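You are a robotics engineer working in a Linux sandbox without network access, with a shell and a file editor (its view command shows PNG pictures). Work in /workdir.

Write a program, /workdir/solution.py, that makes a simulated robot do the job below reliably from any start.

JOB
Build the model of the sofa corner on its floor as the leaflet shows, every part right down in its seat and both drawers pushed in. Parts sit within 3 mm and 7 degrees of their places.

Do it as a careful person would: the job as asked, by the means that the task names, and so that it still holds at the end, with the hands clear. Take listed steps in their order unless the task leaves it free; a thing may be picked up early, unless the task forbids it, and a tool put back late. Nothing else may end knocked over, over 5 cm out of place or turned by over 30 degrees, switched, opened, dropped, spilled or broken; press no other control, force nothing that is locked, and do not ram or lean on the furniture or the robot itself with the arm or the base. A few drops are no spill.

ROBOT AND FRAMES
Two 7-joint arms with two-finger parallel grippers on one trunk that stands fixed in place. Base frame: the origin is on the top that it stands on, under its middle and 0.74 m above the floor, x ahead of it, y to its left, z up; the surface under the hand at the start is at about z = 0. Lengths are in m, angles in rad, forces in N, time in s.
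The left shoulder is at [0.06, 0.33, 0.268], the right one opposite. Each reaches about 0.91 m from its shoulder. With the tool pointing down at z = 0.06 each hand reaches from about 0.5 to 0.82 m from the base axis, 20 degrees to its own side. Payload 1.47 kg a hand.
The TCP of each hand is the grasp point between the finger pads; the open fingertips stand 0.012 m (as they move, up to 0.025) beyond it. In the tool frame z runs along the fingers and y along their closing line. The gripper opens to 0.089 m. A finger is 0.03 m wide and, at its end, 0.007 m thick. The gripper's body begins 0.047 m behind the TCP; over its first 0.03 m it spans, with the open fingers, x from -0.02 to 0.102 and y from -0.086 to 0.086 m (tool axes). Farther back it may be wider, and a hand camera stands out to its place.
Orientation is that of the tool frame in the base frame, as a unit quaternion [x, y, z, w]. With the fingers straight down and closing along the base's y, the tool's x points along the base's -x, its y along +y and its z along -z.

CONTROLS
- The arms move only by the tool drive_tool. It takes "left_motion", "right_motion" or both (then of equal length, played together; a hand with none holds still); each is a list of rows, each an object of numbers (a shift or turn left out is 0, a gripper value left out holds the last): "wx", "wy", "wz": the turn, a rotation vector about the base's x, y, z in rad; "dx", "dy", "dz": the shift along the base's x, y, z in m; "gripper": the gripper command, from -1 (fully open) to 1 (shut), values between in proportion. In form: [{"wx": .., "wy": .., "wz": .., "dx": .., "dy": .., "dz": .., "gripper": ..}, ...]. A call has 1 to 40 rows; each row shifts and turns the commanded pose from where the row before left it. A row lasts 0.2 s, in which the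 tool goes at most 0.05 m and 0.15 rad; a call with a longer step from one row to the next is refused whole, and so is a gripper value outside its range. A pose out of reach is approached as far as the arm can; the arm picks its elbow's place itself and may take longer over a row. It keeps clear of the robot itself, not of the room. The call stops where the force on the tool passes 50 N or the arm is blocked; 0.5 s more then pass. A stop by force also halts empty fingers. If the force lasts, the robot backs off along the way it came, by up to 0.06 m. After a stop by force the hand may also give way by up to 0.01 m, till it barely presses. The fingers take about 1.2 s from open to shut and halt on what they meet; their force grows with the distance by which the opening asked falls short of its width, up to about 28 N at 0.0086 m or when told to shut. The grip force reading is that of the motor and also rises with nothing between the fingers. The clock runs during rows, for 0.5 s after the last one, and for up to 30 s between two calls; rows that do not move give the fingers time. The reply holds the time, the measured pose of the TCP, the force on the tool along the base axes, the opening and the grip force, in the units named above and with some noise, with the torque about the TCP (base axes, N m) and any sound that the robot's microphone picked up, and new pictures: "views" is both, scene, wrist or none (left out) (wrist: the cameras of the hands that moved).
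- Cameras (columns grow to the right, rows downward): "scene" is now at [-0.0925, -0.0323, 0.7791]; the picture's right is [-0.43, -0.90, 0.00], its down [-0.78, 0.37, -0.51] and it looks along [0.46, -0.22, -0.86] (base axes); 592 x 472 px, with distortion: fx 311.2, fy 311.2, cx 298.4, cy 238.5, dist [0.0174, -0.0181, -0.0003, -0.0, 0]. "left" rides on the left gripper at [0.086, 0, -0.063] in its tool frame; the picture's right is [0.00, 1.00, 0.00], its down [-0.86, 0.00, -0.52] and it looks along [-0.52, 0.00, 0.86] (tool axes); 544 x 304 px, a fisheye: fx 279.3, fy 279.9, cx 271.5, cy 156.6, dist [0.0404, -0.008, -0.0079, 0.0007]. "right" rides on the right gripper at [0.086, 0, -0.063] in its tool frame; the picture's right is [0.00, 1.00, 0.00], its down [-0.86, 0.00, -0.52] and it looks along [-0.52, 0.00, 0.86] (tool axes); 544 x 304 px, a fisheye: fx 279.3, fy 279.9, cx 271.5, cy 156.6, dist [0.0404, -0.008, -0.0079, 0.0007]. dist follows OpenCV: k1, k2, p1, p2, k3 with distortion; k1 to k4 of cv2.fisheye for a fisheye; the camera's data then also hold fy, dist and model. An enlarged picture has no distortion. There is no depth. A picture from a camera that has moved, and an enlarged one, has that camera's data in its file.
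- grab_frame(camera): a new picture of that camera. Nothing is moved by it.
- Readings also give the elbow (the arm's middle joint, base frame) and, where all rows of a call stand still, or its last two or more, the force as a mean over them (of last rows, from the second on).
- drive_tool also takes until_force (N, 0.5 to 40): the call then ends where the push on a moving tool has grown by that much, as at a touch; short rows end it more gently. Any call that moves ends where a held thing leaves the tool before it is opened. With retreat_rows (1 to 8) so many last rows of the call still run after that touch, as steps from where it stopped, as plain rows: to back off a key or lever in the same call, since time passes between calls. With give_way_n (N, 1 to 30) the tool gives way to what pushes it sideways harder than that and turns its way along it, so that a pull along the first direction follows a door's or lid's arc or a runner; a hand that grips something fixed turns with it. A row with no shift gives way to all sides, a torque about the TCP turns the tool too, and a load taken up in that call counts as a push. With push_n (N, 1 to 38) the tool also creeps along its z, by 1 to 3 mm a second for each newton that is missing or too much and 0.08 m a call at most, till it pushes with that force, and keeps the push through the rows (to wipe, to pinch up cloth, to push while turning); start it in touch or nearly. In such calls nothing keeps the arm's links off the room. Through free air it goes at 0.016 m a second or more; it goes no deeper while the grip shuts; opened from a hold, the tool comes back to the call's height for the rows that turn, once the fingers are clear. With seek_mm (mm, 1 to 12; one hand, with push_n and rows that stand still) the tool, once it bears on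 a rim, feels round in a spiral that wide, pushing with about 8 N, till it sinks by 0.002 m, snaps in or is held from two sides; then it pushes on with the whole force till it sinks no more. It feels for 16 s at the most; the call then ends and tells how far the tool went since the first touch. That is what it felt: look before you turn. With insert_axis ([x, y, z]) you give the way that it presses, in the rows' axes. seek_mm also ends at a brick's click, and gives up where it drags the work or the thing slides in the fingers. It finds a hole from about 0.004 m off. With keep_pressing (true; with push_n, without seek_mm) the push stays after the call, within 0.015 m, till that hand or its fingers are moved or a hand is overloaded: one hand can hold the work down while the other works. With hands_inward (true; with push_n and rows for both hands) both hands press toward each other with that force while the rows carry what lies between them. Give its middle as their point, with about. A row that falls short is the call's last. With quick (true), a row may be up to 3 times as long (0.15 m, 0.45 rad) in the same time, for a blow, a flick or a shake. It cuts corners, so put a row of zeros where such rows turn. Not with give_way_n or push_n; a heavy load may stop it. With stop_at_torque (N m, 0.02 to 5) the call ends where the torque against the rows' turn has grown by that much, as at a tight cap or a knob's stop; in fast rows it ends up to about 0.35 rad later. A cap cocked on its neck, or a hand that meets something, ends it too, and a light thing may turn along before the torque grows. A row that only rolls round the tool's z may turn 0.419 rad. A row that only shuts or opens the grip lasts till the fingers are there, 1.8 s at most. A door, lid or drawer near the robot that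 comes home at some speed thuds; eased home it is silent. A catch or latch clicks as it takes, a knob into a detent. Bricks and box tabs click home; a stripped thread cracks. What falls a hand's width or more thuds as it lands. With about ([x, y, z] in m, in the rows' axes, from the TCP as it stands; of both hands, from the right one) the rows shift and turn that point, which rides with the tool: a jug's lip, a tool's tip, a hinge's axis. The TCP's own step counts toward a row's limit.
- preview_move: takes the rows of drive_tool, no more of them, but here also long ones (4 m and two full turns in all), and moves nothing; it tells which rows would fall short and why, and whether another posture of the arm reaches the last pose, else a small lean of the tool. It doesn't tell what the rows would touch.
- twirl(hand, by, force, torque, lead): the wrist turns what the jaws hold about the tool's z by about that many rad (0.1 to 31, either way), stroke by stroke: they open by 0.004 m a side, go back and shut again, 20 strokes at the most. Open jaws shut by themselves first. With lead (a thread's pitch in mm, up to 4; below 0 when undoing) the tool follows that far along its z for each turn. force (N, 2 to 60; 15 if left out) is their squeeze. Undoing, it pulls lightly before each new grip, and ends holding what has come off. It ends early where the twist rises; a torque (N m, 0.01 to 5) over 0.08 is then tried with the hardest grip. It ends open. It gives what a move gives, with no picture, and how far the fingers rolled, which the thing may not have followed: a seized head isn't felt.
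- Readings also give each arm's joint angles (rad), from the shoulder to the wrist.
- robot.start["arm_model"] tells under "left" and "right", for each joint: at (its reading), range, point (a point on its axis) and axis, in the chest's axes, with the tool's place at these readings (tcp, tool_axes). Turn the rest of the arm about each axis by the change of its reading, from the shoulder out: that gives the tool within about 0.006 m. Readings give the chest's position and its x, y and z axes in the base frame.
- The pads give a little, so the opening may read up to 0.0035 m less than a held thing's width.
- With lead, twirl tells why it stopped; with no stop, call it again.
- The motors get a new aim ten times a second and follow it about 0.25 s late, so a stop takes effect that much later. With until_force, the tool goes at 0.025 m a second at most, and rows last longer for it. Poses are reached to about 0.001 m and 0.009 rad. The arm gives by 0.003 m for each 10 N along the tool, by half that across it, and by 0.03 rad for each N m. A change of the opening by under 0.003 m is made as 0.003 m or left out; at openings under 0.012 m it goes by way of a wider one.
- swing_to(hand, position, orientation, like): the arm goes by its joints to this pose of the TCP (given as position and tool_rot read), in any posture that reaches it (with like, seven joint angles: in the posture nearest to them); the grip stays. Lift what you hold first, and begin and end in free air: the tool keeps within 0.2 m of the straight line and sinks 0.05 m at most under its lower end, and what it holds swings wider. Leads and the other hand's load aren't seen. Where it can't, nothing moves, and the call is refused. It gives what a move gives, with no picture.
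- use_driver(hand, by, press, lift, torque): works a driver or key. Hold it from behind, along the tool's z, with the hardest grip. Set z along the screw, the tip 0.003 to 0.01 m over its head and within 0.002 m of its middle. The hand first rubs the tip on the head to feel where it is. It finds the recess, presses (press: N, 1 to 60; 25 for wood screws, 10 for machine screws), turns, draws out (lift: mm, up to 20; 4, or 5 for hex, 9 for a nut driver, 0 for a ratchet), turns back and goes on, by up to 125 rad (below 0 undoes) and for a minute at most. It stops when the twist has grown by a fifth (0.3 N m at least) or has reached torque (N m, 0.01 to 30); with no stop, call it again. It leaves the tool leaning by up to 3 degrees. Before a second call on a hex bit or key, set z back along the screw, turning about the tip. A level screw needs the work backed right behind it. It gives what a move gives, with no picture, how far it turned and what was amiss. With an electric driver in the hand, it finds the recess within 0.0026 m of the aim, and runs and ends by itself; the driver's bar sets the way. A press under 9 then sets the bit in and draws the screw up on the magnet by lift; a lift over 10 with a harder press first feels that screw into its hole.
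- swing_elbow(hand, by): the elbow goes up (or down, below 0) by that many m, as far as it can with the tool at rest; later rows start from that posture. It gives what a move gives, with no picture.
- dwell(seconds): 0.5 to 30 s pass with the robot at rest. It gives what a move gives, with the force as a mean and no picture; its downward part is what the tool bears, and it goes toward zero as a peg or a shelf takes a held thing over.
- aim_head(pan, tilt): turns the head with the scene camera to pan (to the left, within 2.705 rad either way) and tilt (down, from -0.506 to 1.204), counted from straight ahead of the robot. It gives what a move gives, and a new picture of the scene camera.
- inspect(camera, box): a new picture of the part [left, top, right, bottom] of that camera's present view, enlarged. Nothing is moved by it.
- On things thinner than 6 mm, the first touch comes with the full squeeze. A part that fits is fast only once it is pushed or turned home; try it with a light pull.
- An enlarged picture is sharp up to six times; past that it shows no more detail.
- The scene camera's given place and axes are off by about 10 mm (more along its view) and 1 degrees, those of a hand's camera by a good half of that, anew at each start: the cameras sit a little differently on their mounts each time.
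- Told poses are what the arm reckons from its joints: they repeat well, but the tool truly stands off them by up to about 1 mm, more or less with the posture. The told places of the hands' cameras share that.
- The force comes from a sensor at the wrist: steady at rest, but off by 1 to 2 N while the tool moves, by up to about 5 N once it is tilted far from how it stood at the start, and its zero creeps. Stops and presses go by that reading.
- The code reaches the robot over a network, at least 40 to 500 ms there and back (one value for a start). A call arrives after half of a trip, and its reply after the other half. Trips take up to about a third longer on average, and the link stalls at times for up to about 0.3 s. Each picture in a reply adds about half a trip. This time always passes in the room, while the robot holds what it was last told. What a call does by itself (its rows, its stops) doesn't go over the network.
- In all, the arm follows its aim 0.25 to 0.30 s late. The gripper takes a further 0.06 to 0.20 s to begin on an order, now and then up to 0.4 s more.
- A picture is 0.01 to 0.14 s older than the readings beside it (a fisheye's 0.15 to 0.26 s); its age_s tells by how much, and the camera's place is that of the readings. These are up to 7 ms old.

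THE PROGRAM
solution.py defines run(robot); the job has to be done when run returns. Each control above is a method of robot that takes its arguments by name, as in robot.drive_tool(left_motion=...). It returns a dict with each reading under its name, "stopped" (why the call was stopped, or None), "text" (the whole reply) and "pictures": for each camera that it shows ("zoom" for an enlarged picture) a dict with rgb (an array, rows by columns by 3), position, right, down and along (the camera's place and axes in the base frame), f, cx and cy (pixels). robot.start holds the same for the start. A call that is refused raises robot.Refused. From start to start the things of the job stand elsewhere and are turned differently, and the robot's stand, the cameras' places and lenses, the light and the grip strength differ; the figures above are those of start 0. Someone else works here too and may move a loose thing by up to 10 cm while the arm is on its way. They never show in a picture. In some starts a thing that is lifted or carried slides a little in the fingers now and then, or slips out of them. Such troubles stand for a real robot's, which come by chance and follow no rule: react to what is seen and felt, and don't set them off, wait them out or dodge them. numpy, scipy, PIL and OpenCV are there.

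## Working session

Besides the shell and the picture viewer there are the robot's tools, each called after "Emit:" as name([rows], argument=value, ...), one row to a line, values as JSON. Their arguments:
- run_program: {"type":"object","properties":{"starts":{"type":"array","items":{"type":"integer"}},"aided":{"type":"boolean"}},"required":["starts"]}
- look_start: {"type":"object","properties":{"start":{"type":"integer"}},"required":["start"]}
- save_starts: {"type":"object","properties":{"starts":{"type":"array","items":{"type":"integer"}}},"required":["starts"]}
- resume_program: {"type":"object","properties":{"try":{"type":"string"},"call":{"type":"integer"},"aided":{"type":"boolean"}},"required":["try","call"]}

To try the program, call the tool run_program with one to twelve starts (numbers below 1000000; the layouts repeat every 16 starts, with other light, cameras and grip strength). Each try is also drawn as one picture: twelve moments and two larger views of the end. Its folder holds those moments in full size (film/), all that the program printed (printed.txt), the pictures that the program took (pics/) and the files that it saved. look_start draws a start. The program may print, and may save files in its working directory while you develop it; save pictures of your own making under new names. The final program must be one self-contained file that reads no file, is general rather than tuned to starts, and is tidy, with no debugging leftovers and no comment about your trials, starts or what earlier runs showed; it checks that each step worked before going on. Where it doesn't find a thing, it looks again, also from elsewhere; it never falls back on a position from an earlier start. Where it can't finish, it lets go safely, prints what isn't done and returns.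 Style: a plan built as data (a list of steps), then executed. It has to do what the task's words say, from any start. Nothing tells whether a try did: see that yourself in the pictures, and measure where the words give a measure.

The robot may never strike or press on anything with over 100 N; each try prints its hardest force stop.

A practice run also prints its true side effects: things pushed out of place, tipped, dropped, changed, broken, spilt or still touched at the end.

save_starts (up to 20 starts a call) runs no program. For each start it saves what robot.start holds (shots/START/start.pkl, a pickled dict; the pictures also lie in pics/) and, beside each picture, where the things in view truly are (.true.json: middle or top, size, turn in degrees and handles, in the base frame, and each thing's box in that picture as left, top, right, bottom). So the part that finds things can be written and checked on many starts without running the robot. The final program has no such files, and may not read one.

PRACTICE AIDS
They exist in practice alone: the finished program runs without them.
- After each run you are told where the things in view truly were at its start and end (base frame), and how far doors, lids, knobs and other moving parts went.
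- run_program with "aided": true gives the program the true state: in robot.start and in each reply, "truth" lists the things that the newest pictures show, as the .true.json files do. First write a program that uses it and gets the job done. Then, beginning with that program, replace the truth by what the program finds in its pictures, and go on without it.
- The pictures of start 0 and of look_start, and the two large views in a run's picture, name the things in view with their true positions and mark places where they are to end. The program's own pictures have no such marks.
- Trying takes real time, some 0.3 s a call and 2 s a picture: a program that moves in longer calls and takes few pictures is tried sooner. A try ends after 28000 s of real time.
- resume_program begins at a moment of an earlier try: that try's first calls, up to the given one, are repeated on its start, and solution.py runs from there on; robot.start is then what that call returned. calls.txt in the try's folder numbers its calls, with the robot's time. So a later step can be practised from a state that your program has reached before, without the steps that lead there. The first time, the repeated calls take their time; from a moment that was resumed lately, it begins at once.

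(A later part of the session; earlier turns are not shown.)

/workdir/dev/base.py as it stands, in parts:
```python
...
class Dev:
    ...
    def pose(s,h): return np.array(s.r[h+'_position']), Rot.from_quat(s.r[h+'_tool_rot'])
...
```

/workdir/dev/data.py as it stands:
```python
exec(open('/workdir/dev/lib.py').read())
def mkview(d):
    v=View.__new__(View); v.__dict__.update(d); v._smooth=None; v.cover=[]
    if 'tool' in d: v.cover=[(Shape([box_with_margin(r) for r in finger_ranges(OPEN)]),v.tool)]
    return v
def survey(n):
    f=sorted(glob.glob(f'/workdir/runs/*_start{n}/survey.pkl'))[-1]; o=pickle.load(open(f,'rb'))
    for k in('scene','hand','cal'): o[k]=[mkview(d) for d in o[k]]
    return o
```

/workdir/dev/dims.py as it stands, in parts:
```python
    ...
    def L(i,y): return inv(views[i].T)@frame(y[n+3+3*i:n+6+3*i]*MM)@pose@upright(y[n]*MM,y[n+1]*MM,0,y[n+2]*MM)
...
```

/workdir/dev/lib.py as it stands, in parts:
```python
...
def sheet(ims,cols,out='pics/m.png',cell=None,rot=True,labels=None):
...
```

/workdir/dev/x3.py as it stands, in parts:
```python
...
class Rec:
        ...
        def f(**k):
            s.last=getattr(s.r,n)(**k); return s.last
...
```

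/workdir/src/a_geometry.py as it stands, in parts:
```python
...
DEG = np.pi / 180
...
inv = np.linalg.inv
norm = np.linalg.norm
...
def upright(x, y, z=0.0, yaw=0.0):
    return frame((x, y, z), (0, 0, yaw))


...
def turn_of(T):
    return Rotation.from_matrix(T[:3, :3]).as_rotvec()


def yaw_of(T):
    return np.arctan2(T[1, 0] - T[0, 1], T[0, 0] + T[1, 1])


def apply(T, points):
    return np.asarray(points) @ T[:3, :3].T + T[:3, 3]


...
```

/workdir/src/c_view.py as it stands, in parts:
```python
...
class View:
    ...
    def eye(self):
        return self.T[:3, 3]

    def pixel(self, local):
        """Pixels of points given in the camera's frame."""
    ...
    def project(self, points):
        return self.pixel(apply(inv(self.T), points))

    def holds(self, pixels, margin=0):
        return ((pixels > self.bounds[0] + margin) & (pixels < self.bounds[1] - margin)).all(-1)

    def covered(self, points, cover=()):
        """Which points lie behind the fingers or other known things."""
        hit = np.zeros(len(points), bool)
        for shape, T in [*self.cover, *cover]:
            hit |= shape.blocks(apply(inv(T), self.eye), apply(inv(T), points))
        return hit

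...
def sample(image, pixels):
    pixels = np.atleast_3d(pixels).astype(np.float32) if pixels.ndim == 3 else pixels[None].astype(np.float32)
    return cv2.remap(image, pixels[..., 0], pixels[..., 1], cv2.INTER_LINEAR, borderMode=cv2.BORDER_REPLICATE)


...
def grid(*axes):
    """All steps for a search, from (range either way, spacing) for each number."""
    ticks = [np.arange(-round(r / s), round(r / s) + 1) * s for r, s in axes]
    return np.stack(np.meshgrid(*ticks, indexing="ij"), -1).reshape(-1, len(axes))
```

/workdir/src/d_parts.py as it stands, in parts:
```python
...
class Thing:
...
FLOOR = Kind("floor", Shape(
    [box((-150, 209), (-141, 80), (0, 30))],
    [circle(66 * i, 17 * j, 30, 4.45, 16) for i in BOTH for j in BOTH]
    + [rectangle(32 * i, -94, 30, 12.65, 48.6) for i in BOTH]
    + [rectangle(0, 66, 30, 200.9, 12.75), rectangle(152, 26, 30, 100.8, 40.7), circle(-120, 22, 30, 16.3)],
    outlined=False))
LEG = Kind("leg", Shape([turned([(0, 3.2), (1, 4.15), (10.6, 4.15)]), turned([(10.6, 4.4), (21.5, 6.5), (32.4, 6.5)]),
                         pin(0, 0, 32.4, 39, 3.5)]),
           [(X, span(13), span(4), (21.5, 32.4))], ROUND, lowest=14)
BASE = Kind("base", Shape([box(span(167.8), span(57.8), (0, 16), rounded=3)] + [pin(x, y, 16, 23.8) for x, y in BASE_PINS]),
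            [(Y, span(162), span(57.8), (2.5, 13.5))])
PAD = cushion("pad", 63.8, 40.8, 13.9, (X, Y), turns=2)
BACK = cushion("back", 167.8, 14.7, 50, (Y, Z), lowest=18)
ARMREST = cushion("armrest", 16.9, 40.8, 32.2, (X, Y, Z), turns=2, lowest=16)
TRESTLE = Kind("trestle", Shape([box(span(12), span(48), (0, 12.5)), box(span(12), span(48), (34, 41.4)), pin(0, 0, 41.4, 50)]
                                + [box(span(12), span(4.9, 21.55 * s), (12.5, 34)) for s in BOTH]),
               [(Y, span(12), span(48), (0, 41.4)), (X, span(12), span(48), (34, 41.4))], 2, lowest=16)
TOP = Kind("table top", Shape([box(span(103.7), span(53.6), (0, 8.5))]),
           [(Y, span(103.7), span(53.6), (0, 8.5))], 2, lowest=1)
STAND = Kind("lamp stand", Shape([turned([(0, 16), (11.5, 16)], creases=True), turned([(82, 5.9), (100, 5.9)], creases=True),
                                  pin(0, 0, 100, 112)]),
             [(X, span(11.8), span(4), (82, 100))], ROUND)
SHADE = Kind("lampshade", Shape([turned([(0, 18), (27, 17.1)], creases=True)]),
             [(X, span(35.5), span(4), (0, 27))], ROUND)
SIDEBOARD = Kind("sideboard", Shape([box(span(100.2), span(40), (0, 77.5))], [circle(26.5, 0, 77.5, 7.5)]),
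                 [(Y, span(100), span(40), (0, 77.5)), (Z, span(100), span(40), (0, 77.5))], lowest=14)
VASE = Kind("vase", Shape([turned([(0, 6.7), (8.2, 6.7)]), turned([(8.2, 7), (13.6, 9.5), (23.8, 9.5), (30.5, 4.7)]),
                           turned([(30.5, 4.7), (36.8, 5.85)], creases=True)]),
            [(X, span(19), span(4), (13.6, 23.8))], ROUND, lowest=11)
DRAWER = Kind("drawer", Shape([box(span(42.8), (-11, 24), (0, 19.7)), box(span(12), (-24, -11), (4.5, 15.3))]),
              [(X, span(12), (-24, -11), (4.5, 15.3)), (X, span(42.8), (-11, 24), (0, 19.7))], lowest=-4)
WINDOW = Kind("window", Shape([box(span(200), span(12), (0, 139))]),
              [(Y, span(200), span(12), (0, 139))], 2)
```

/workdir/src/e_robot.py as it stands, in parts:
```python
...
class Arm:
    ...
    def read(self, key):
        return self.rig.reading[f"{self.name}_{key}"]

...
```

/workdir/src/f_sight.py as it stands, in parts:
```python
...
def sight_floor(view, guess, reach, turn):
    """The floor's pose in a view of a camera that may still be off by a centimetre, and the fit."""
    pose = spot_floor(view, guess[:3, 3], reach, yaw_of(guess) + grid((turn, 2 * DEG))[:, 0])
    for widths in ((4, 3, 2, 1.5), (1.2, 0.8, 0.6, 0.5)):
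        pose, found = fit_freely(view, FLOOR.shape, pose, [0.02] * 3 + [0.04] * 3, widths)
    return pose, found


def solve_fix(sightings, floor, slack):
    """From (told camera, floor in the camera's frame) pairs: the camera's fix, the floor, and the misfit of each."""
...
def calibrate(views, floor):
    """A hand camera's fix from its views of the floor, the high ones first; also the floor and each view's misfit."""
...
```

View /workdir/pics/m.png

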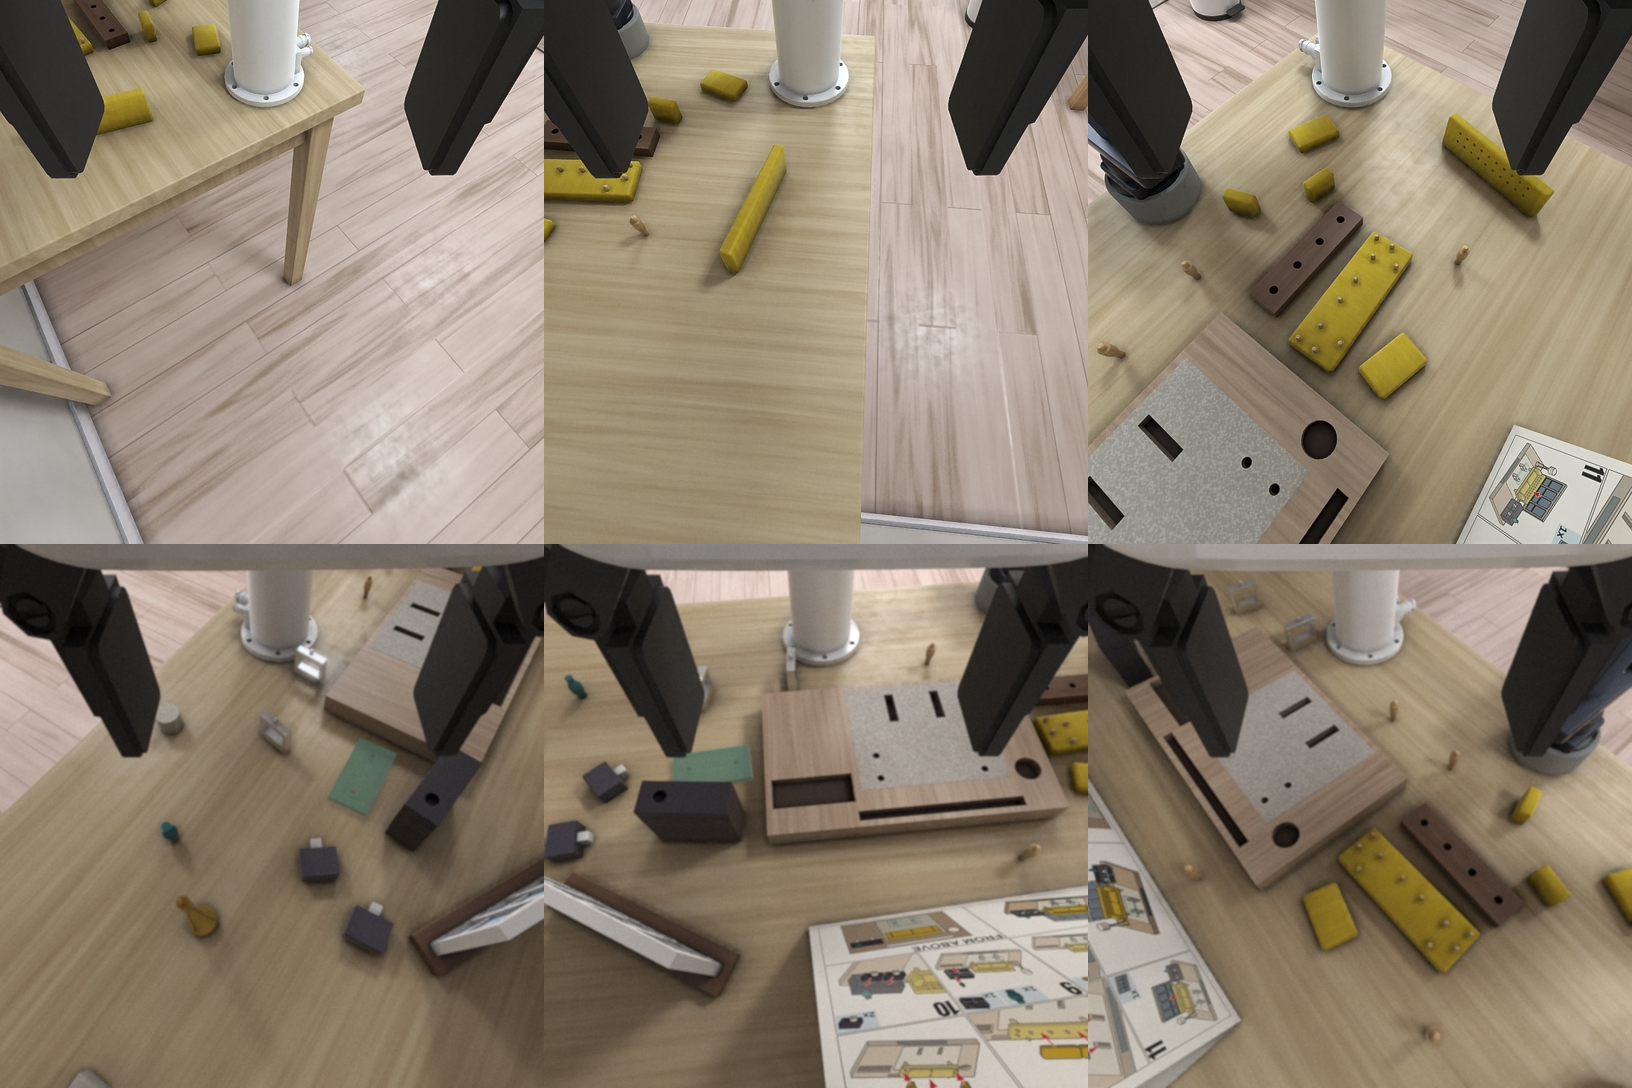

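```bash
cd /workdir && cat > dev/s3.py <<'E'
exec(open('dev/data.py').read())
ims=[];L=[]
for n in range(16):
    if n==9: continue
    o=survey(n); ims+=[o['scene'][3].rgb[:330,60:,::-1]]; L.append(n)
sheet(ims,4,rot=False,cell=480,labels=L)
E
rm -f pics/m.png; python dev/s3.py
```

```text
(no output)
```

View /workdir/pics/m.png

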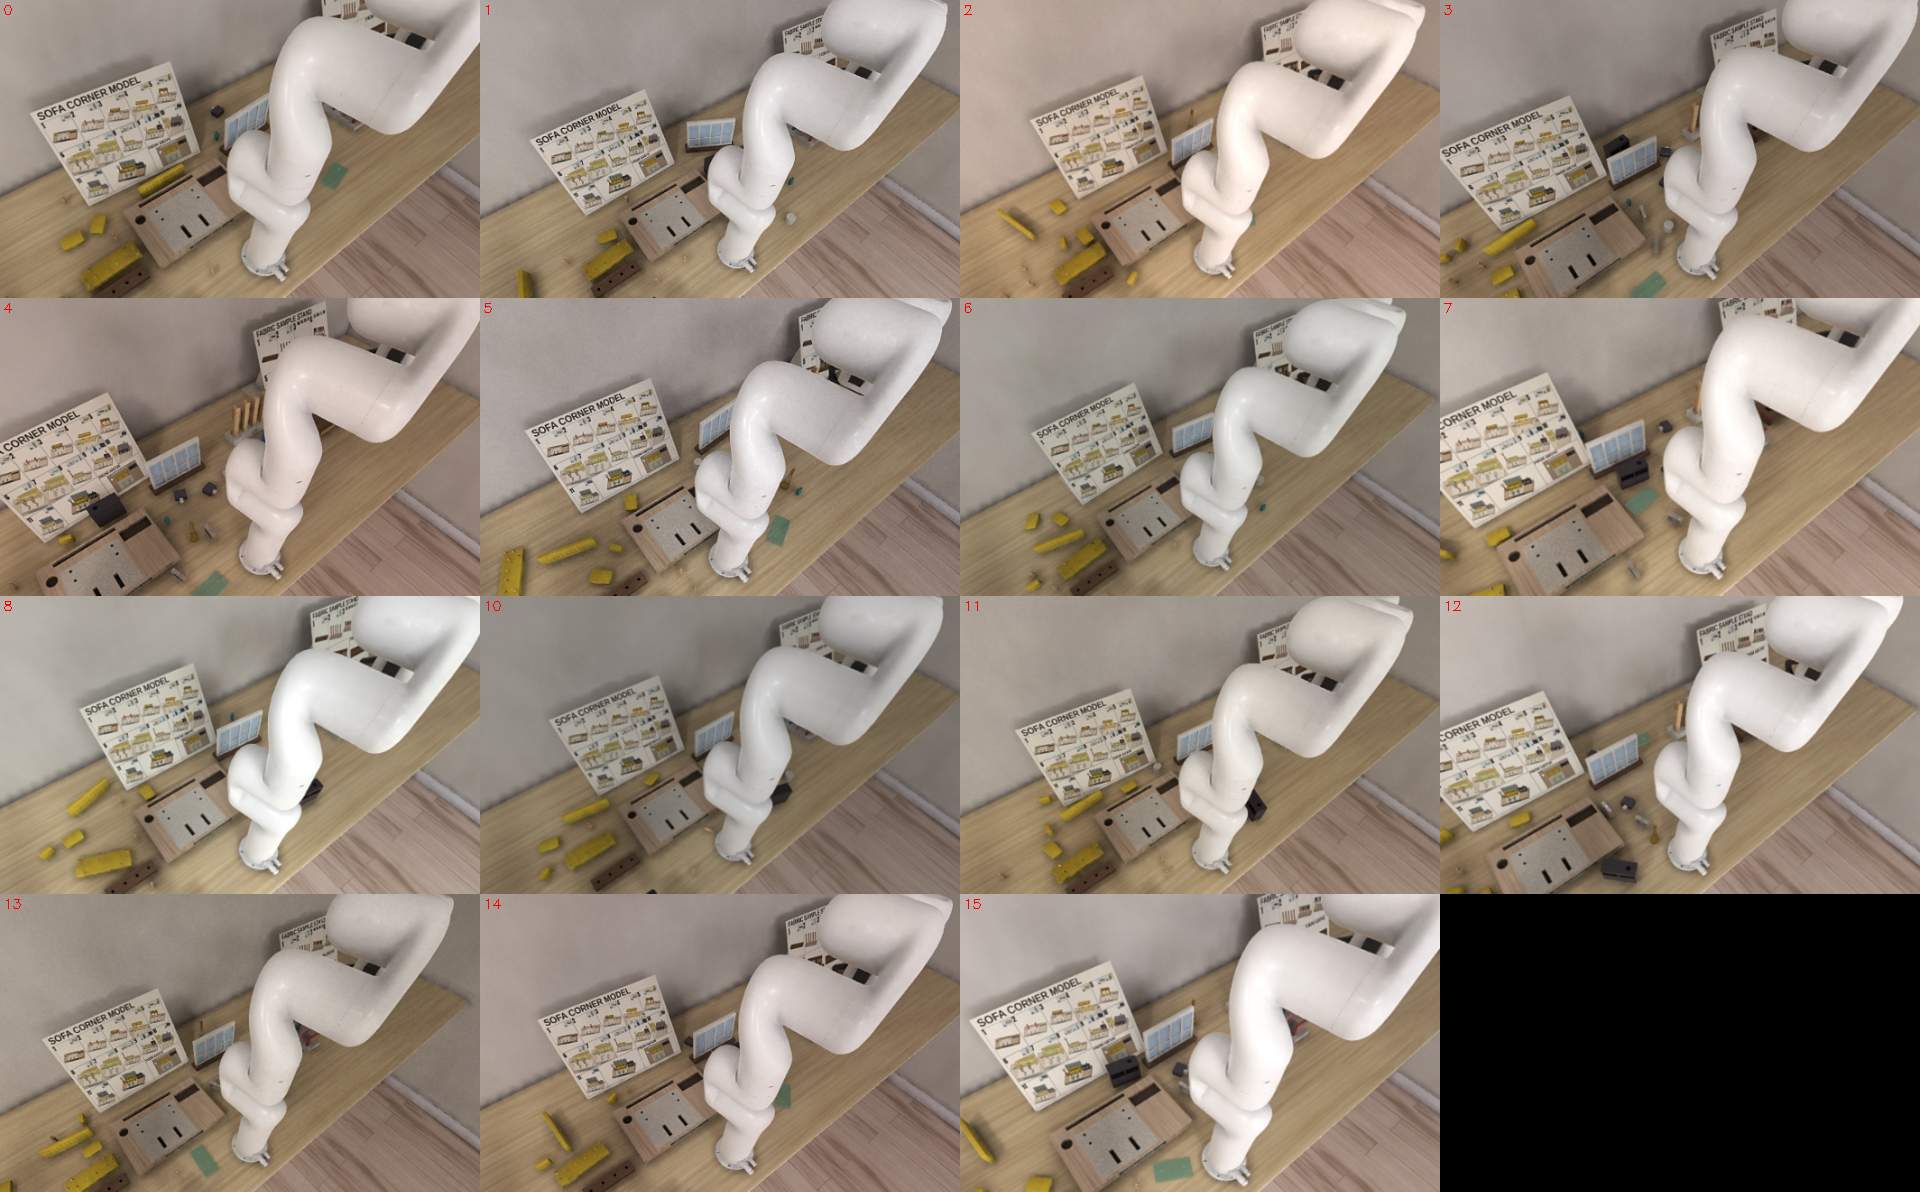

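```bash
cd /workdir && cat > dev/mkset.py <<'E'
exec(open('dev/data.py').read())
import os
os.makedirs('dev/set',exist_ok=True)
for n in map(int,sys.argv[1:]):
    o=survey(n); t0=time.time()
    F=o['right'][1]; Fs={}
    for h in('left','right'):
        V=[v for v in o['cal'] if v.hand==h]
        fix,Fh,res=calibrate(V,F); Fs[h]=Fh
        for v in o['hand']+o['cal']:
            if v.hand==h: v.T=v.told@fix
        print(n,h,(np.array(res)*1e3).round(2),end=' ')
    F=Fs['right']; sg=[]
    for v in o['scene']:
        px=v.project(apply(F,FLOOR.shape.edges[:,0]))
        if v.lens or v.holds(px).mean()<0.9: continue
        v.T=v.told.copy(); p,f=sight_floor(v,F,0.04,4*DEG)
        if f.match>0.7: sg.append((v.told,inv(v.T)@p))
    fix,_,res=solve_fix(sg,F,np.array([0.01]*3+[0.015]*3+[1e-5]*3)) if sg else (np.eye(4),0,np.zeros(0))
    for v in o['scene']: v.T=v.told@fix
    print('scene',(res*1e3).round(2),(np.r_[fix[:3,3],turn_of(fix)]*1e3).round(1),round(time.time()-t0))
    o['floor']=F
    for k in('scene','hand','cal'): o[k]=[{n:x for n,x in v.__dict__.items() if n not in('cover','_smooth')} for v in o[k]]
    pickle.dump(o,open(f'dev/set/{n}.pkl','wb'))
E
(OMP_NUM_THREADS=1 python dev/mkset.py 0 1 2 3 4 5 6 7 > /tmp/a.txt 2>&1 &  OMP_NUM_THREADS=1 python dev/mkset.py 8 10 11 12 13 14 15 > /tmp/b.txt 2>&1; wait); cat /tmp/a.txt /tmp/b.txt; cat shots/0/pics/000_scene.true.json | head -c 600
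```

```text
0 left [0.15 0.17 0.15] 0 right [0.28 0.14 0.2  0.36] scene [0.77 0.29 0.3 ] [ -2.2  16.2   2.6  -5.2 -10.4  -3.9] 1
1 left [0.27 0.09 0.16 0.2  0.24] 1 right [0.23 0.17 0.19 0.12 0.12] scene [0.13 0.18 0.2 ] [-8.7 11.2  8.  -0.3 -2.3 -3.7] 1
2 left [0.28 0.28 0.44 0.34 0.57] 2 right [0.26 0.37 0.44 0.23 0.14] scene [0.84 0.39 0.29] [ -2.5   7.  -18.2   8.7   8.   -2.9] 1
3 left [0.24 0.23 0.3  0.16 0.22] 3 right [0.23 0.23 0.19 0.2  0.18] scene [0.31 0.28 0.3  0.3 ] [-0.4  3.9 11.9  5.1 -3.1  3.2] 1
4 left [0.25 0.23 0.31 0.25 0.27] 4 right [0.43 0.17 0.36 0.16 0.08] scene [0.13 0.13] [-7.2  9.1  3.4  9.3  1.8 14.8] 1
5 left [0.01] 5 right [0.23 0.19 0.28 0.25 0.07] scene [0.7  0.65 0.74 0.66] [  6.6 -15.3 -11.6  -6.   19.1  -5.5] 1
6 left [0.35 0.35 0.23 0.26 0.29] 6 right [0.23 0.15 0.16 0.31 0.19] scene [1.09 0.34 0.4 ] [ -1.7   4.2 -23.1   3.1   8.4  17.2] 1
7 left [0.28 0.24 0.29 0.35 0.17] 7 right [0.14 0.2  0.15 0.14 0.2 ] scene [0.21 0.16 0.16 0.48] [  7.   13.1  -0.4  -7.1 -10.9  -4. ] 1
8 left [0.32 0.24 0.31 0.33 0.34] 8 right [0.16 0.24 0.15 0.13 0.2 ] scene [0.26 0.24 0.31] [-11.1  -0.4  -5.6  -8.6  -0.6  -6. ] 1
10 left [0.15 0.14 0.26 0.33 0.15] 10 right [0.19 0.4  0.17 0.51 0.26] scene [0.49 0.36 0.4 ] [ -3.8  12.   10.  -10.    0.2   1.4] 1
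11 left [0.24 0.49 0.62 0.3  0.49] 11 right [0.2  0.42 0.27 0.14 0.25] scene [0.84 0.37 0.4 ] [ 7.9  8.4 -8.2 15.9 -1.1 -6. ] 1
12 left [0.29 0.36 0.22 0.18 0.44] 12 right [0.24 0.14 0.24 0.47 0.16] scene [0.08 0.34 0.52] [  8.3   3.7 -24.9   0.1  20.9  -3.3] 1
13 left [0.37 0.4  0.42 0.18 0.34] 13 right [0.61 0.57 0.29 0.37 0.44] scene [0.28 0.15 0.5  0.27 0.41] [ 9.2  4.8 17.3 -2.7 -1.2  6.6] 1
14 left [0.49 0.16 0.31 0.31 0.15] 14 right [0.27 0.17 0.15 0.14 0.26] scene [0.45 0.22 0.27] [  0.9   3.8 -10.5   7.9  -2.4  -9.7] 1
15 left [0.13 0.28 0.16 0.23 0.23] 15 right [0.28 0.28 0.16 0.28 0.3 ] scene [0.09 0.09] [-9.8  2.2  4.2 15.1  1.8 10. ] 1
{"time_s": 0.0, "things": [{"name": "model sofa leg", "centre": [0.103, -0.178, 0.02], "size": [0.013, 0.013, 0.039], "yaw": -41.0, "tilt": 0, "foot_top_z": [0.0, 0.039], "box": [318, 298, 324, 307]}, {"name": "model sofa leg", "centre": [0.363, -0.011, 0.02], "size": [0.013, 0.013, 0.039], "yaw": -155.0, "tilt": 0, "foot_top_z": [0.0, 0.039], "box": [221, 241, 227, 249]}, {"name": "model sofa leg", "centre": [0.365, 0.296, 0.02], "size": [0.013, 0.013, 0.039], "yaw": -65.0, "tilt": 0, "foot_top_z": [0.0, 0.039], "box": [103, 285, 114, 293]}, {"name": "model sofa leg", "centre": [0.581, 0.06, 
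```

```bash
cd /workdir && cat >> dev/data.py <<'E'
NAMES={'model sofa leg':LEG,'model sofa base':BASE,'model seat pad':PAD,'model armrest':ARMREST,'model sofa back':BACK,'model table trestle':TRESTLE,
 'model table top':TOP,'model lampshade':SHADE,'model sideboard':SIDEBOARD,'model drawer':DRAWER,'model vase':VASE,'model lamp stand':STAND,'model window':WINDOW}
LAYOUTS=[n for n in range(16) if n!=9]
def dataset(n):
    o=pickle.load(open(f'/workdir/dev/set/{n}.pkl','rb'))
    for k in('scene','hand','cal'): o[k]=[mkview(d) for d in o[k]]
    ts=list(o['truth'].values())
    for f in glob.glob(f'/workdir/shots/{n}/pics/*.true.json'): ts+=json.load(open(f))['things']
    things=[];o['other']=[]
    for t in ts:
        if t['name'] not in NAMES: o['other'].append(t); continue
        k=NAMES[t['name']]
        if any(x.kind is k and norm(x.pose[:2,3]-t['centre'][:2])<0.008 for x in things): continue
        th=Thing(k,upright(*t['centre'][:2],max(0,t['foot_top_z'][0]),t['yaw']*DEG)); th.tilt=t['tilt']; things.append(th)
    o['things']=things
    return o
E
cat > dev/s4.py <<'E'
exec(open('dev/data.py').read())
import collections
for n in LAYOUTS:
    o=dataset(n); c=collections.Counter(t.kind.name for t in o['things'])
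    print(n,len(o['things']),[k.name for k in NAMES.values() if c[k.name]<{'leg':4,'pad':2,'armrest':2,'trestle':2,'drawer':2}.get(k.name,1)],[(t.kind.name,t.tilt) for t in o['things'] if t.tilt],{t['name'] for t in o['other']},o['floor'][:2,3].round(3),round(yaw_of(o['floor'])/DEG,1))
E
python dev/s4.py
```

```text
0 16 ['drawer', 'vase', 'window'] [] set() [ 0.34 -0.22] -89.9
1 20 [] [] {'model leaflet'} [ 0.34 -0.22] -90.0
2 16 ['drawer', 'vase', 'window'] [] set() [ 0.34 -0.22] -89.8
3 16 ['drawer', 'vase', 'window'] [] set() [ 0.34 -0.02] -89.6
4 16 ['drawer', 'vase', 'window'] [] set() [0.34 0.08] -89.8
5 17 ['drawer', 'vase', 'window'] [] set() [ 0.29 -0.27] -90.2
6 16 ['drawer', 'vase', 'window'] [] set() [ 0.34 -0.22] -90.1
7 16 ['drawer', 'vase', 'window'] [] set() [ 0.34 -0.02] -89.6
8 16 ['drawer', 'vase', 'window'] [] set() [ 0.34 -0.22] -90.0
10 17 ['drawer', 'vase', 'window'] [('leg', 84)] set() [ 0.34 -0.22] -90.1
11 16 ['drawer', 'vase', 'window'] [] set() [ 0.34 -0.22] -89.7
12 16 ['drawer', 'vase', 'window'] [] set() [0.34 0.03] -90.0
13 17 ['drawer', 'vase', 'window'] [] set() [ 0.34 -0.12] -89.8
14 16 ['drawer', 'vase', 'window'] [] set() [ 0.34 -0.22] -89.9
15 16 ['drawer', 'vase', 'window'] [] set() [ 0.34 -0.12] -89.8
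```

```bash
cd /workdir && cat > dev/s5.py <<'E'
exec(open('dev/data.py').read())
import collections
def sil(v,shape,T):
    m=np.zeros(v.rgb.shape[:2],np.uint8)
    for s in shape.solids:
        loc=apply(inv(v.T)@T,s.corners)
        if loc[:,2].min()<0.02: continue
        px=v.pixel(loc); cv2.fillConvexPoly(m,cv2.convexHull(np.round(px*8).astype(np.int32)),1,shift=3)
    return m
def feat(c):
    l=np.log(c+8.0); return np.stack([l[...,0]-l[...,1],l[...,1]-l[...,2],l[...,1]],-1)
R=collections.defaultdict(list)
for n in LAYOUTS:
    o=dataset(n); F=o['floor']
    cams={'scene':[v for v in o['scene'][8:] if not v.lens],'left':[v for v in o['hand'] if v.hand=='left'],'right':[v for v in o['hand'] if v.hand=='right']}
    for cam,V in cams.items():
        refs=[];rug=[]
        for v in V:
            g=grid((0.2,0.01),(0.3,0.01),(0,1))+(0.3,F[1,3],0)
            px=v.project(g); ok=v.holds(px)&~v.covered(g,[(FLOOR.shape,F)])
            if ok.sum()>200: refs.append(feat(sample(v.smooth,px[ok])[0]))
            g=apply(F,grid((0.02,0.002),(0.04,0.002),(0,1))+(0,-0.02,0.031)); px=v.project(g); ok=v.holds(px)&~v.covered(g)
            if ok.sum()>100: rug.append(np.median(feat(sample(v.smooth,px[ok])[0]),0))
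        if not refs: continue
        ref=np.median(np.vstack(refs),0)
        if n<3: print(n,cam,[np.median(r,0) for r in refs],'rug',rug)
        R['REF'].append(ref[None]); R['table'].append(np.vstack(refs)[::20]-ref)
        if rug: R['rug'].append(np.array(rug)-ref)
        for v in V:
            f=feat(v.smooth)-ref
            for t in o['things']:
                if t.tilt or not v.holds(v.project(t.middle),15) or v.covered(t.corners,[(FLOOR.shape,F)]).mean()>0.1: continue
                m=cv2.erode(sil(v,t.kind.shape,t.pose),np.ones((4,4)))
                if m.sum()>15: R[t.kind.name].append(np.median(f[m>0],0)[None])
for k,l in R.items():
    a=np.vstack(l); print(f'{k:11s}',len(a),*[np.percentile(a[:,i],[3,15,50,85,97]) for i in range(3)])
E
python dev/s5.py
```

```text
0 scene [array([0.17, 0.26, 4.7 ], dtype=float32), array([0.18, 0.27, 4.66], dtype=float32), array([0.16, 0.26, 4.77], dtype=float32), array([0.18, 0.27, 4.65], dtype=float32)] rug [array([0.07, 0.08, 4.95], dtype=float32), array([0.07, 0.08, 4.95], dtype=float32)]
0 left [array([0.19, 0.29, 4.89], dtype=float32), array([0.17, 0.26, 4.96], dtype=float32)] rug [array([0.09, 0.1 , 4.99], dtype=float32)]
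0 right [array([0.12, 0.22, 4.77], dtype=float32), array([0.15, 0.27, 4.71], dtype=float32), array([0.16, 0.29, 4.76], dtype=float32)] rug [array([0.06, 0.11, 5.02], dtype=float32), array([0.06, 0.11, 5.02], dtype=float32)]
1 scene [array([0.16, 0.24, 4.79], dtype=float32), array([0.16, 0.25, 4.75], dtype=float32), array([0.15, 0.24, 4.81], dtype=float32), array([0.15, 0.24, 4.76], dtype=float32)] rug [array([0.05, 0.06, 5.  ], dtype=float32), array([0.05, 0.06, 5.  ], dtype=float32)]
1 left [array([0.1 , 0.22, 4.9 ], dtype=float32)] rug [array([0.01, 0.05, 5.03], dtype=float32)]
1 right [array([0.1 , 0.16, 4.77], dtype=float32), array([0.13, 0.2 , 4.86], dtype=float32), array([0.14, 0.22, 4.76], dtype=float32)] rug [array([0.04, 0.05, 5.11], dtype=float32), array([0.04, 0.05, 4.99], dtype=float32)]
2 scene [array([0.2 , 0.29, 4.84], dtype=float32), array([0.21, 0.29, 4.8 ], dtype=float32), array([0.2 , 0.28, 4.88], dtype=float32), array([0.2 , 0.29, 4.8 ], dtype=float32)] rug [array([0.1 , 0.1 , 5.06], dtype=float32), array([0.1 , 0.1 , 5.06], dtype=float32), array([0.1 , 0.1 , 5.06], dtype=float32)]
2 left [array([0.12, 0.22, 4.88], dtype=float32)] rug [array([0.03, 0.06, 4.98], dtype=float32)]
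2 right [array([0.13, 0.17, 4.85], dtype=float32), array([0.16, 0.22, 4.63], dtype=float32), array([0.17, 0.24, 4.75], dtype=float32)] rug [array([0.07, 0.06, 4.91], dtype=float32), array([0.07, 0.06, 4.97], dtype=float32)]
REF         45 [0.11 0.13 0.15 0.17 0.19] [0.2  0.22 0.24 0.26 0.28] [4.63 4.71 4.8  4.87 4.92]
table       6006 [-0.1  -0.03  0.    0.03  0.11] [-0.18 -0.04 -0.    0.04  0.83] [-0.77 -0.37 -0.    0.18  0.35]
rug         94 [-0.11 -0.1  -0.09 -0.08 -0.07] [-0.18 -0.18 -0.17 -0.16 -0.14] [0.02 0.06 0.21 0.26 0.31]
leg         258 [0.04 0.05 0.08 0.09 0.1 ] [0.05 0.06 0.09 0.12 0.14] [-0.48 -0.34 -0.17  0.07  0.21]
base        77 [0.02 0.02 0.03 0.04 0.05] [0.76 0.8  0.81 0.82 0.84] [-0.04 -0.02  0.04  0.13  0.16]
armrest     119 [0.01 0.02 0.03 0.06 0.07] [0.76 0.79 0.8  0.84 0.87] [-0.38 -0.21  0.02  0.19  0.27]
pad         135 [0.01 0.02 0.03 0.04 0.05] [0.78 0.81 0.83 0.84 0.86] [-0.03  0.02  0.12  0.19  0.27]
back        57 [0.01 0.01 0.02 0.04 0.06] [0.75 0.76 0.78 0.81 0.83] [-0.34 -0.05  0.13  0.17  0.22]
trestle     97 [-0.11 -0.08 -0.06 -0.03 -0.02] [-0.22 -0.16 -0.13 -0.08 -0.04] [-0.2  -0.15 -0.07  0.15  0.51]
table top   40 [-0.34 -0.34 -0.32 -0.31 -0.28] [-0.08 -0.06 -0.06 -0.04 -0.04] [-0.1  -0.05  0.02  0.1   0.16]
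lamp stand  25 [-0.03  0.07  0.11  0.13  0.14] [0.16 0.36 0.44 0.48 0.5 ] [-0.44 -0.41 -0.27  0.04  0.45]
lampshade   29 [-0.12 -0.1  -0.08 -0.07 -0.06] [-0.19 -0.16 -0.14 -0.13 -0.11] [-0.15  0.06  0.16  0.23  0.26]
sideboard   26 [-0.08 -0.07 -0.05 -0.03 -0.02] [-0.29 -0.28 -0.23 -0.2  -0.17] [-1.24 -1.04 -0.87 -0.78 -0.67]
drawer      10 [-0.08 -0.07 -0.06 -0.06 -0.05] [-0.3  -0.3  -0.29 -0.28 -0.27] [-0.69 -0.69 -0.66 -0.57 -0.47]
vase        2 [-0.5  -0.49 -0.49 -0.48 -0.48] [-0.17 -0.16 -0.16 -0.15 -0.15] [-0.63 -0.62 -0.59 -0.56 -0.55]
window      1 [-0.1 -0.1 -0.1 -0.1 -0.1] [-0.19 -0.19 -0.19 -0.19 -0.19] [0.34 0.34 0.34 0.34 0.34]
```

```bash
cd /workdir && cat > dev/s6.py <<'E'
exec(open('dev/data.py').read())
def feat(c):
    l=np.log(c+8.0); return np.stack([l[...,0]-l[...,1],l[...,1]-l[...,2],l[...,1]],-1)
ims=[]
for n,k,i in [(1,'hand',3),(1,'hand',5),(10,'hand',4),(4,'scene',11)]:
    o=dataset(n); v=o[k][i]
    f=feat(cv2.GaussianBlur(v.rgb.astype(np.float32),(0,0),1.2))-(0.15,0.24,4.8)
    ims+=[v.rgb[...,::-1]]+[cv2.applyColorMap(np.clip(128+f[...,j]*s,0,255).astype(np.uint8),cv2.COLORMAP_TURBO) for j,s in((0,800),(1,600))]
sheet(ims,3,rot=False,cell=480)
E
rm -f pics/m.png; python dev/s6.py
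```

```text
(no output)
```

View /workdir/pics/m.png

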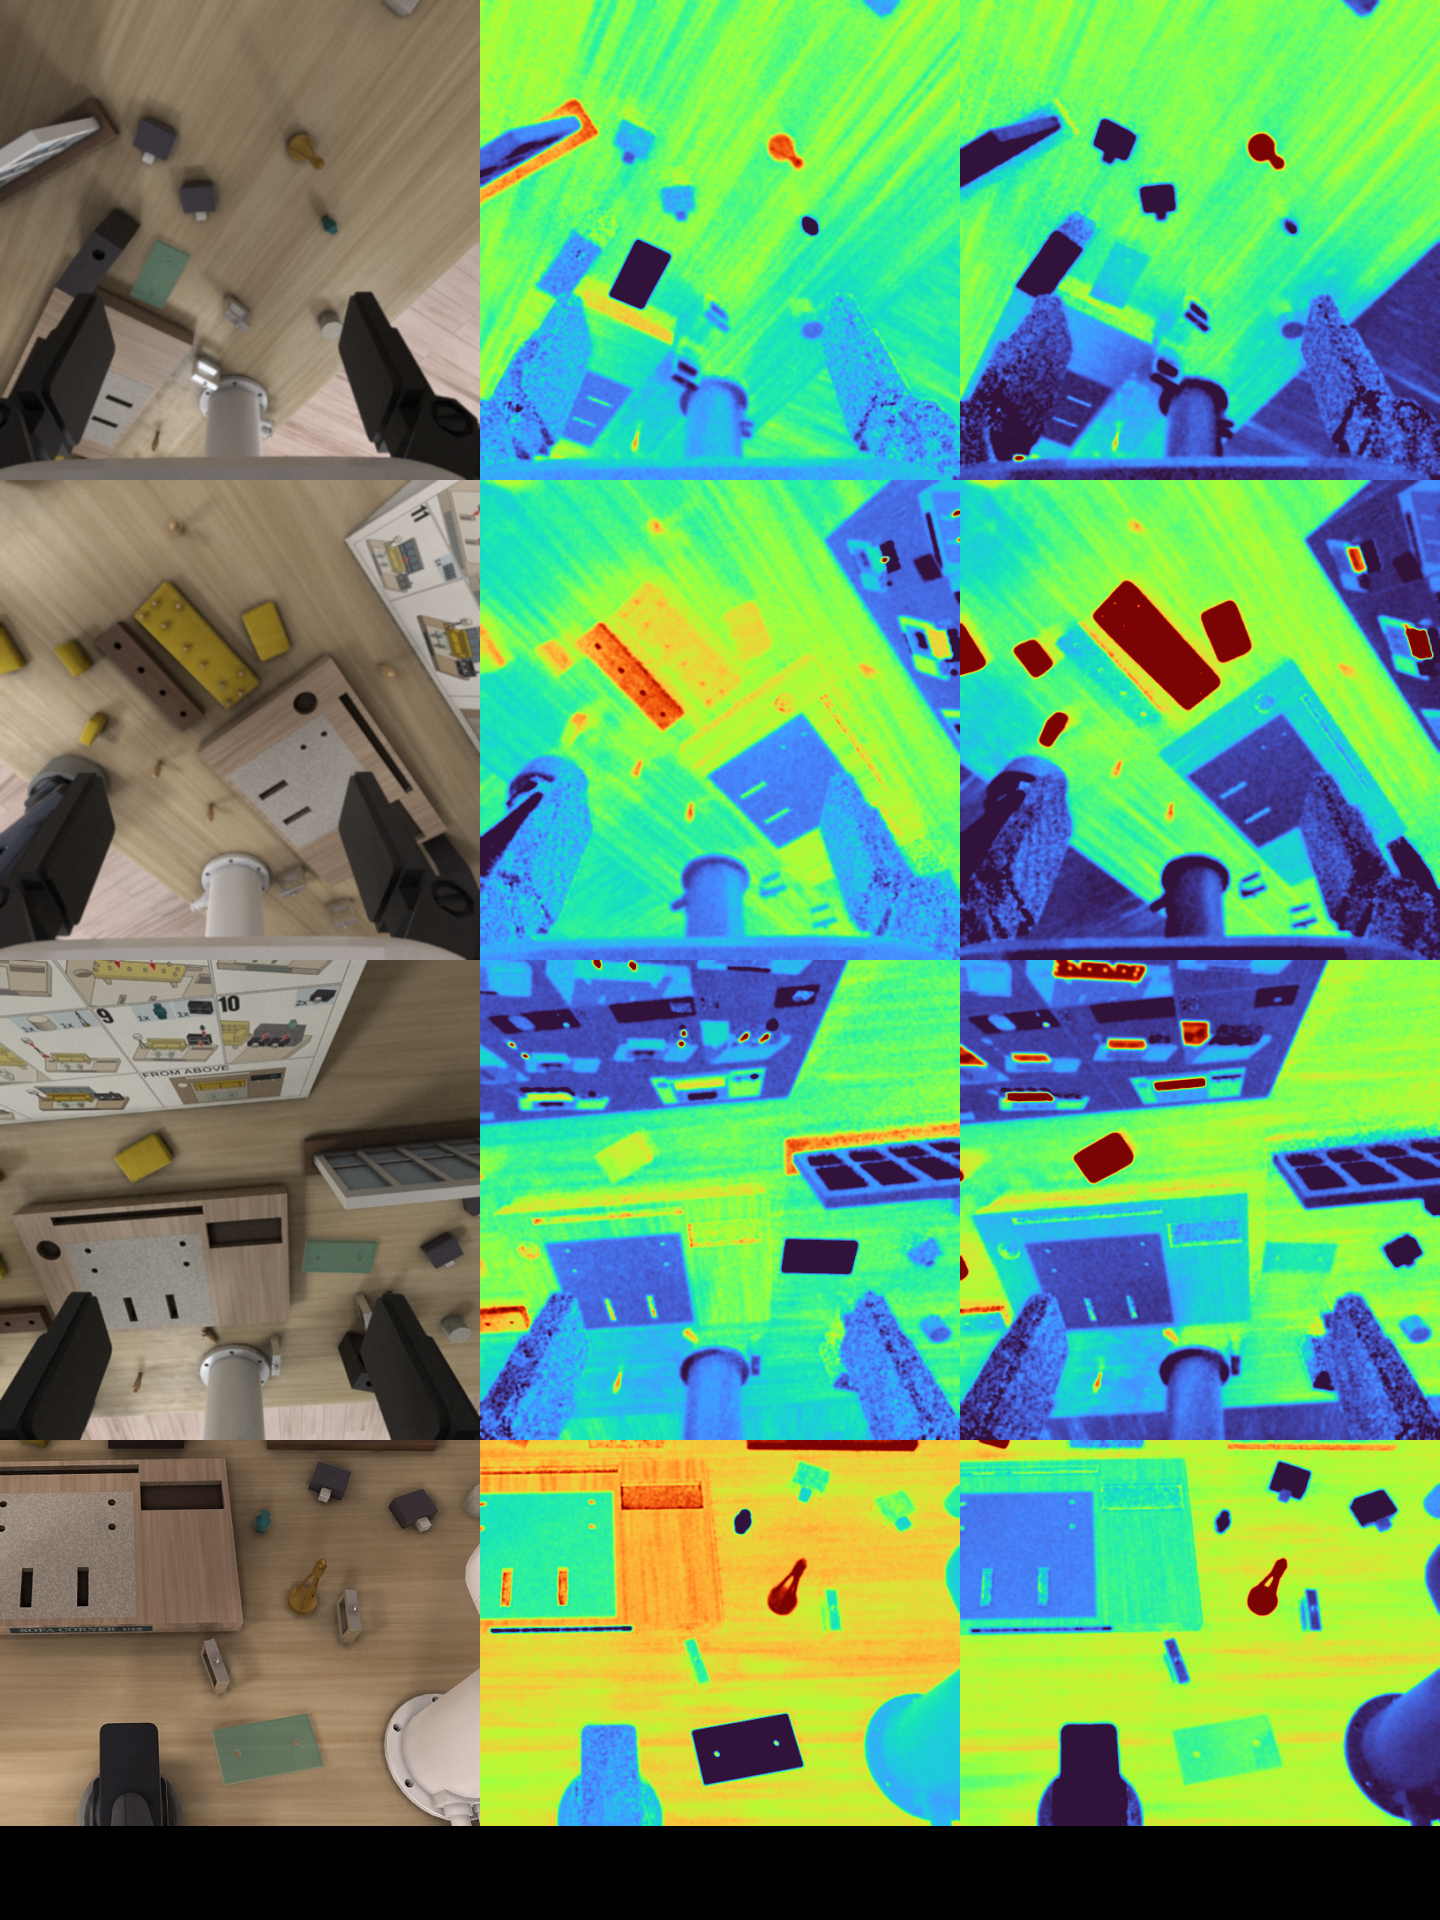

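```bash
cd /workdir && cat > dev/s7.py <<'E'
exec(open('dev/data.py').read())
ims=[];L=[]
for n in [3,4,7,12,15,13,0,8]:
    o=dataset(n); ims+=[o['hand'][3].rgb[:420,:,::-1]]; L.append(n)
sheet(ims,4,rot=False,cell=480,labels=L)
E
rm -f pics/m.png; python dev/s7.py
```

```text
(no output)
```

View /workdir/pics/m.png

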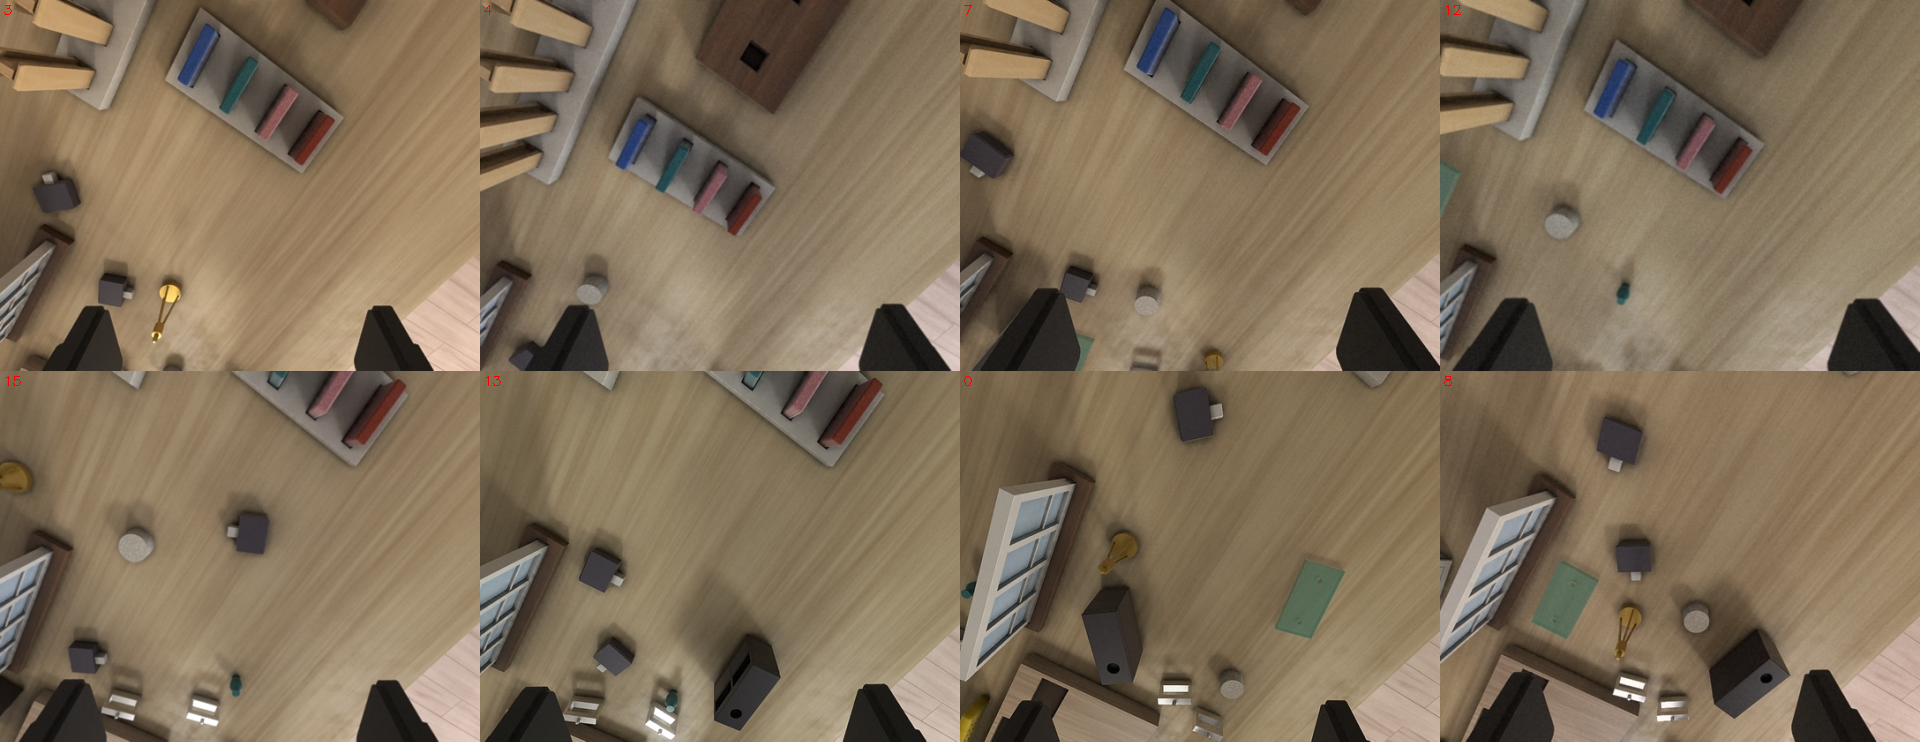

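```bash
cd /workdir && sed -n 1,30p dev/dims.py | cut -c1-240; cat > dev/s8.py <<'E'
exec(open('dev/data.py').read())
fs=sorted(glob.glob('runs/007_start4/v*.pkl')); ims=[];L=[]
for f in fs:
    d=pickle.load(open(f,'rb')); ims.append(d['zoom']['rgb'][...,::-1]); L.append(f.split('/')[-1][:-4])
sheet(ims,9,cell=210,labels=L); print(len(fs))
E
rm -f pics/m.png; python dev/s8.py
```

```text
exec(open('/workdir/dev/t3.py').read().split("D.update")[0])
src=open('/workdir/dev/t2.py').read(); exec(src[src.index("def measure"):src.index("if __name__")])
x=pickle.load(open('dev/floorfit3.pkl','rb')); FIX={'right':twist(x[21:27]*MM),'left':twist(x[27:33]*MM)}
def VV(k): return View(D[k]['zoom'],FIX[D[k]['hand']],cover=[(FING,tool(D[k]))])
def gn(views,make,p,pose,sp,widths=(1,.7,.5,.35,.25,.2,.2),verbose=True,sv=0.25):
    p=np.array(p,float); n=len(p); y=np.r_[p,0,0,0,np.zeros(3*len(views))]; y0=y.copy(); s=np.r_[np.broadcast_to(sp,n),3,3,30,np.full(3*len(views),sv)]
    def L(i,y): return inv(views[i].T)@frame(y[n+3+3*i:n+6+3*i]*MM)@pose@upright(y[n]*MM,y[n+1]*MM,0,y[n+2]*MM)
    for w in widths:
        S=make(y[:n]); meas=[measure(v,S,L(i,y),w) for i,v in enumerate(views)]
        def res(y,S=None):
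            S=S or make(y[:n]); return np.concatenate([dist(v,S,L(i,y),meas[i][0]) for i,v in enumerate(views)])
        r0=res(y,S); J=np.stack([np.clip((res(y+0.02*d,None if k<n else S)-r0)/0.02,-20,20) for k,d in enumerate(np.eye(len(y)))],1); w0=np.concatenate([m[1] for m in meas])**2
        st=np.zeros(len(y))
        for _ in range(5):
            W=w0/(1+((r0+J@st)/max(1,3*w))**2)**2; st=np.linalg.solve((J.T*W)@J+np.diag(s**-2.),-(J.T*W)@r0+(y0-y)/s**2)
        y=y+st
    T=pose@upright(y[n]*MM,y[n+1]*MM,0,y[n+2]*MM)
    if verbose: print(y[:n],'pose',T[:2,3]*1e3,round(yaw_of(T)/DEG,1),'res',np.median(np.abs(r0)).round(2))
    return y[:n],[overlay(v,[(make(y[:n]),v.T@L(i,y))],2,crop=20) for i,v in enumerate(views)]
def lathe(*profs,**k): return [turned(p,**k) for p in profs]
def leg(p): a,b,z1,c,z2,z3,d,z4,e=p; return Shape(lathe([(0,a-1),(1,a),(z1,a)],[(z1,b),(z2,c),(z3,c)],[(z3,d),(z4,d),(39,e)]))
def rbox(p): return Shape([box(span(p[0]),span(p[1]),(0,p[2]),rounded=p[3])])
def trestle(p): a,b,h,t,u,w,r,z,e=p; return Shape([box(span(a),span(b),(0,u)),box(span(a),span(b),(h-t,h)),box(span(a),(b/2-w,b/2),(u,h-t)),box(span(a),(-b/2,w-b/2),(u,h-t)),turned([(h,r),(z,r),(50,e)])])
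def sbox(p): return Shape([box(span(p[0]),span(p[1]),(0,p[2]))])
def stand(p): r,h,c,z1,z2,d,z3,e=p; return Shape(lathe([(0,r),(h,r)],[(z1,c),(z2,c)],[(z2,d),(z3,d),(112,e)],creases=True))
def shade(p): return Shape(lathe([(0,p[0]),(p[2],p[1])],creases=True))
def side(p): return Shape([box(span(p[0]),span(p[1]),(0,p[2]))],[circle(p[3],p[4],p[2],p[5])])
def vase(p): a,z1,b,z2,c,z3,z4,d,e,h=p; return Shape(lathe([(0,a),(z1,a)],[(z1,b),(z2,c),(z3,c),(z4,d)],[(z4,d),(h,e)],creases=True))
def drawer(p): a,b,h,k,l,z0,z1=p; return Shape([box(span(a),(24-b,24),(0,h)),box(span(k),(24-b-l,24-b),(z0,z1))])
def window(p): return Shape([box(span(p[0]),span(p[1]),(20,p[2]))])
39
```

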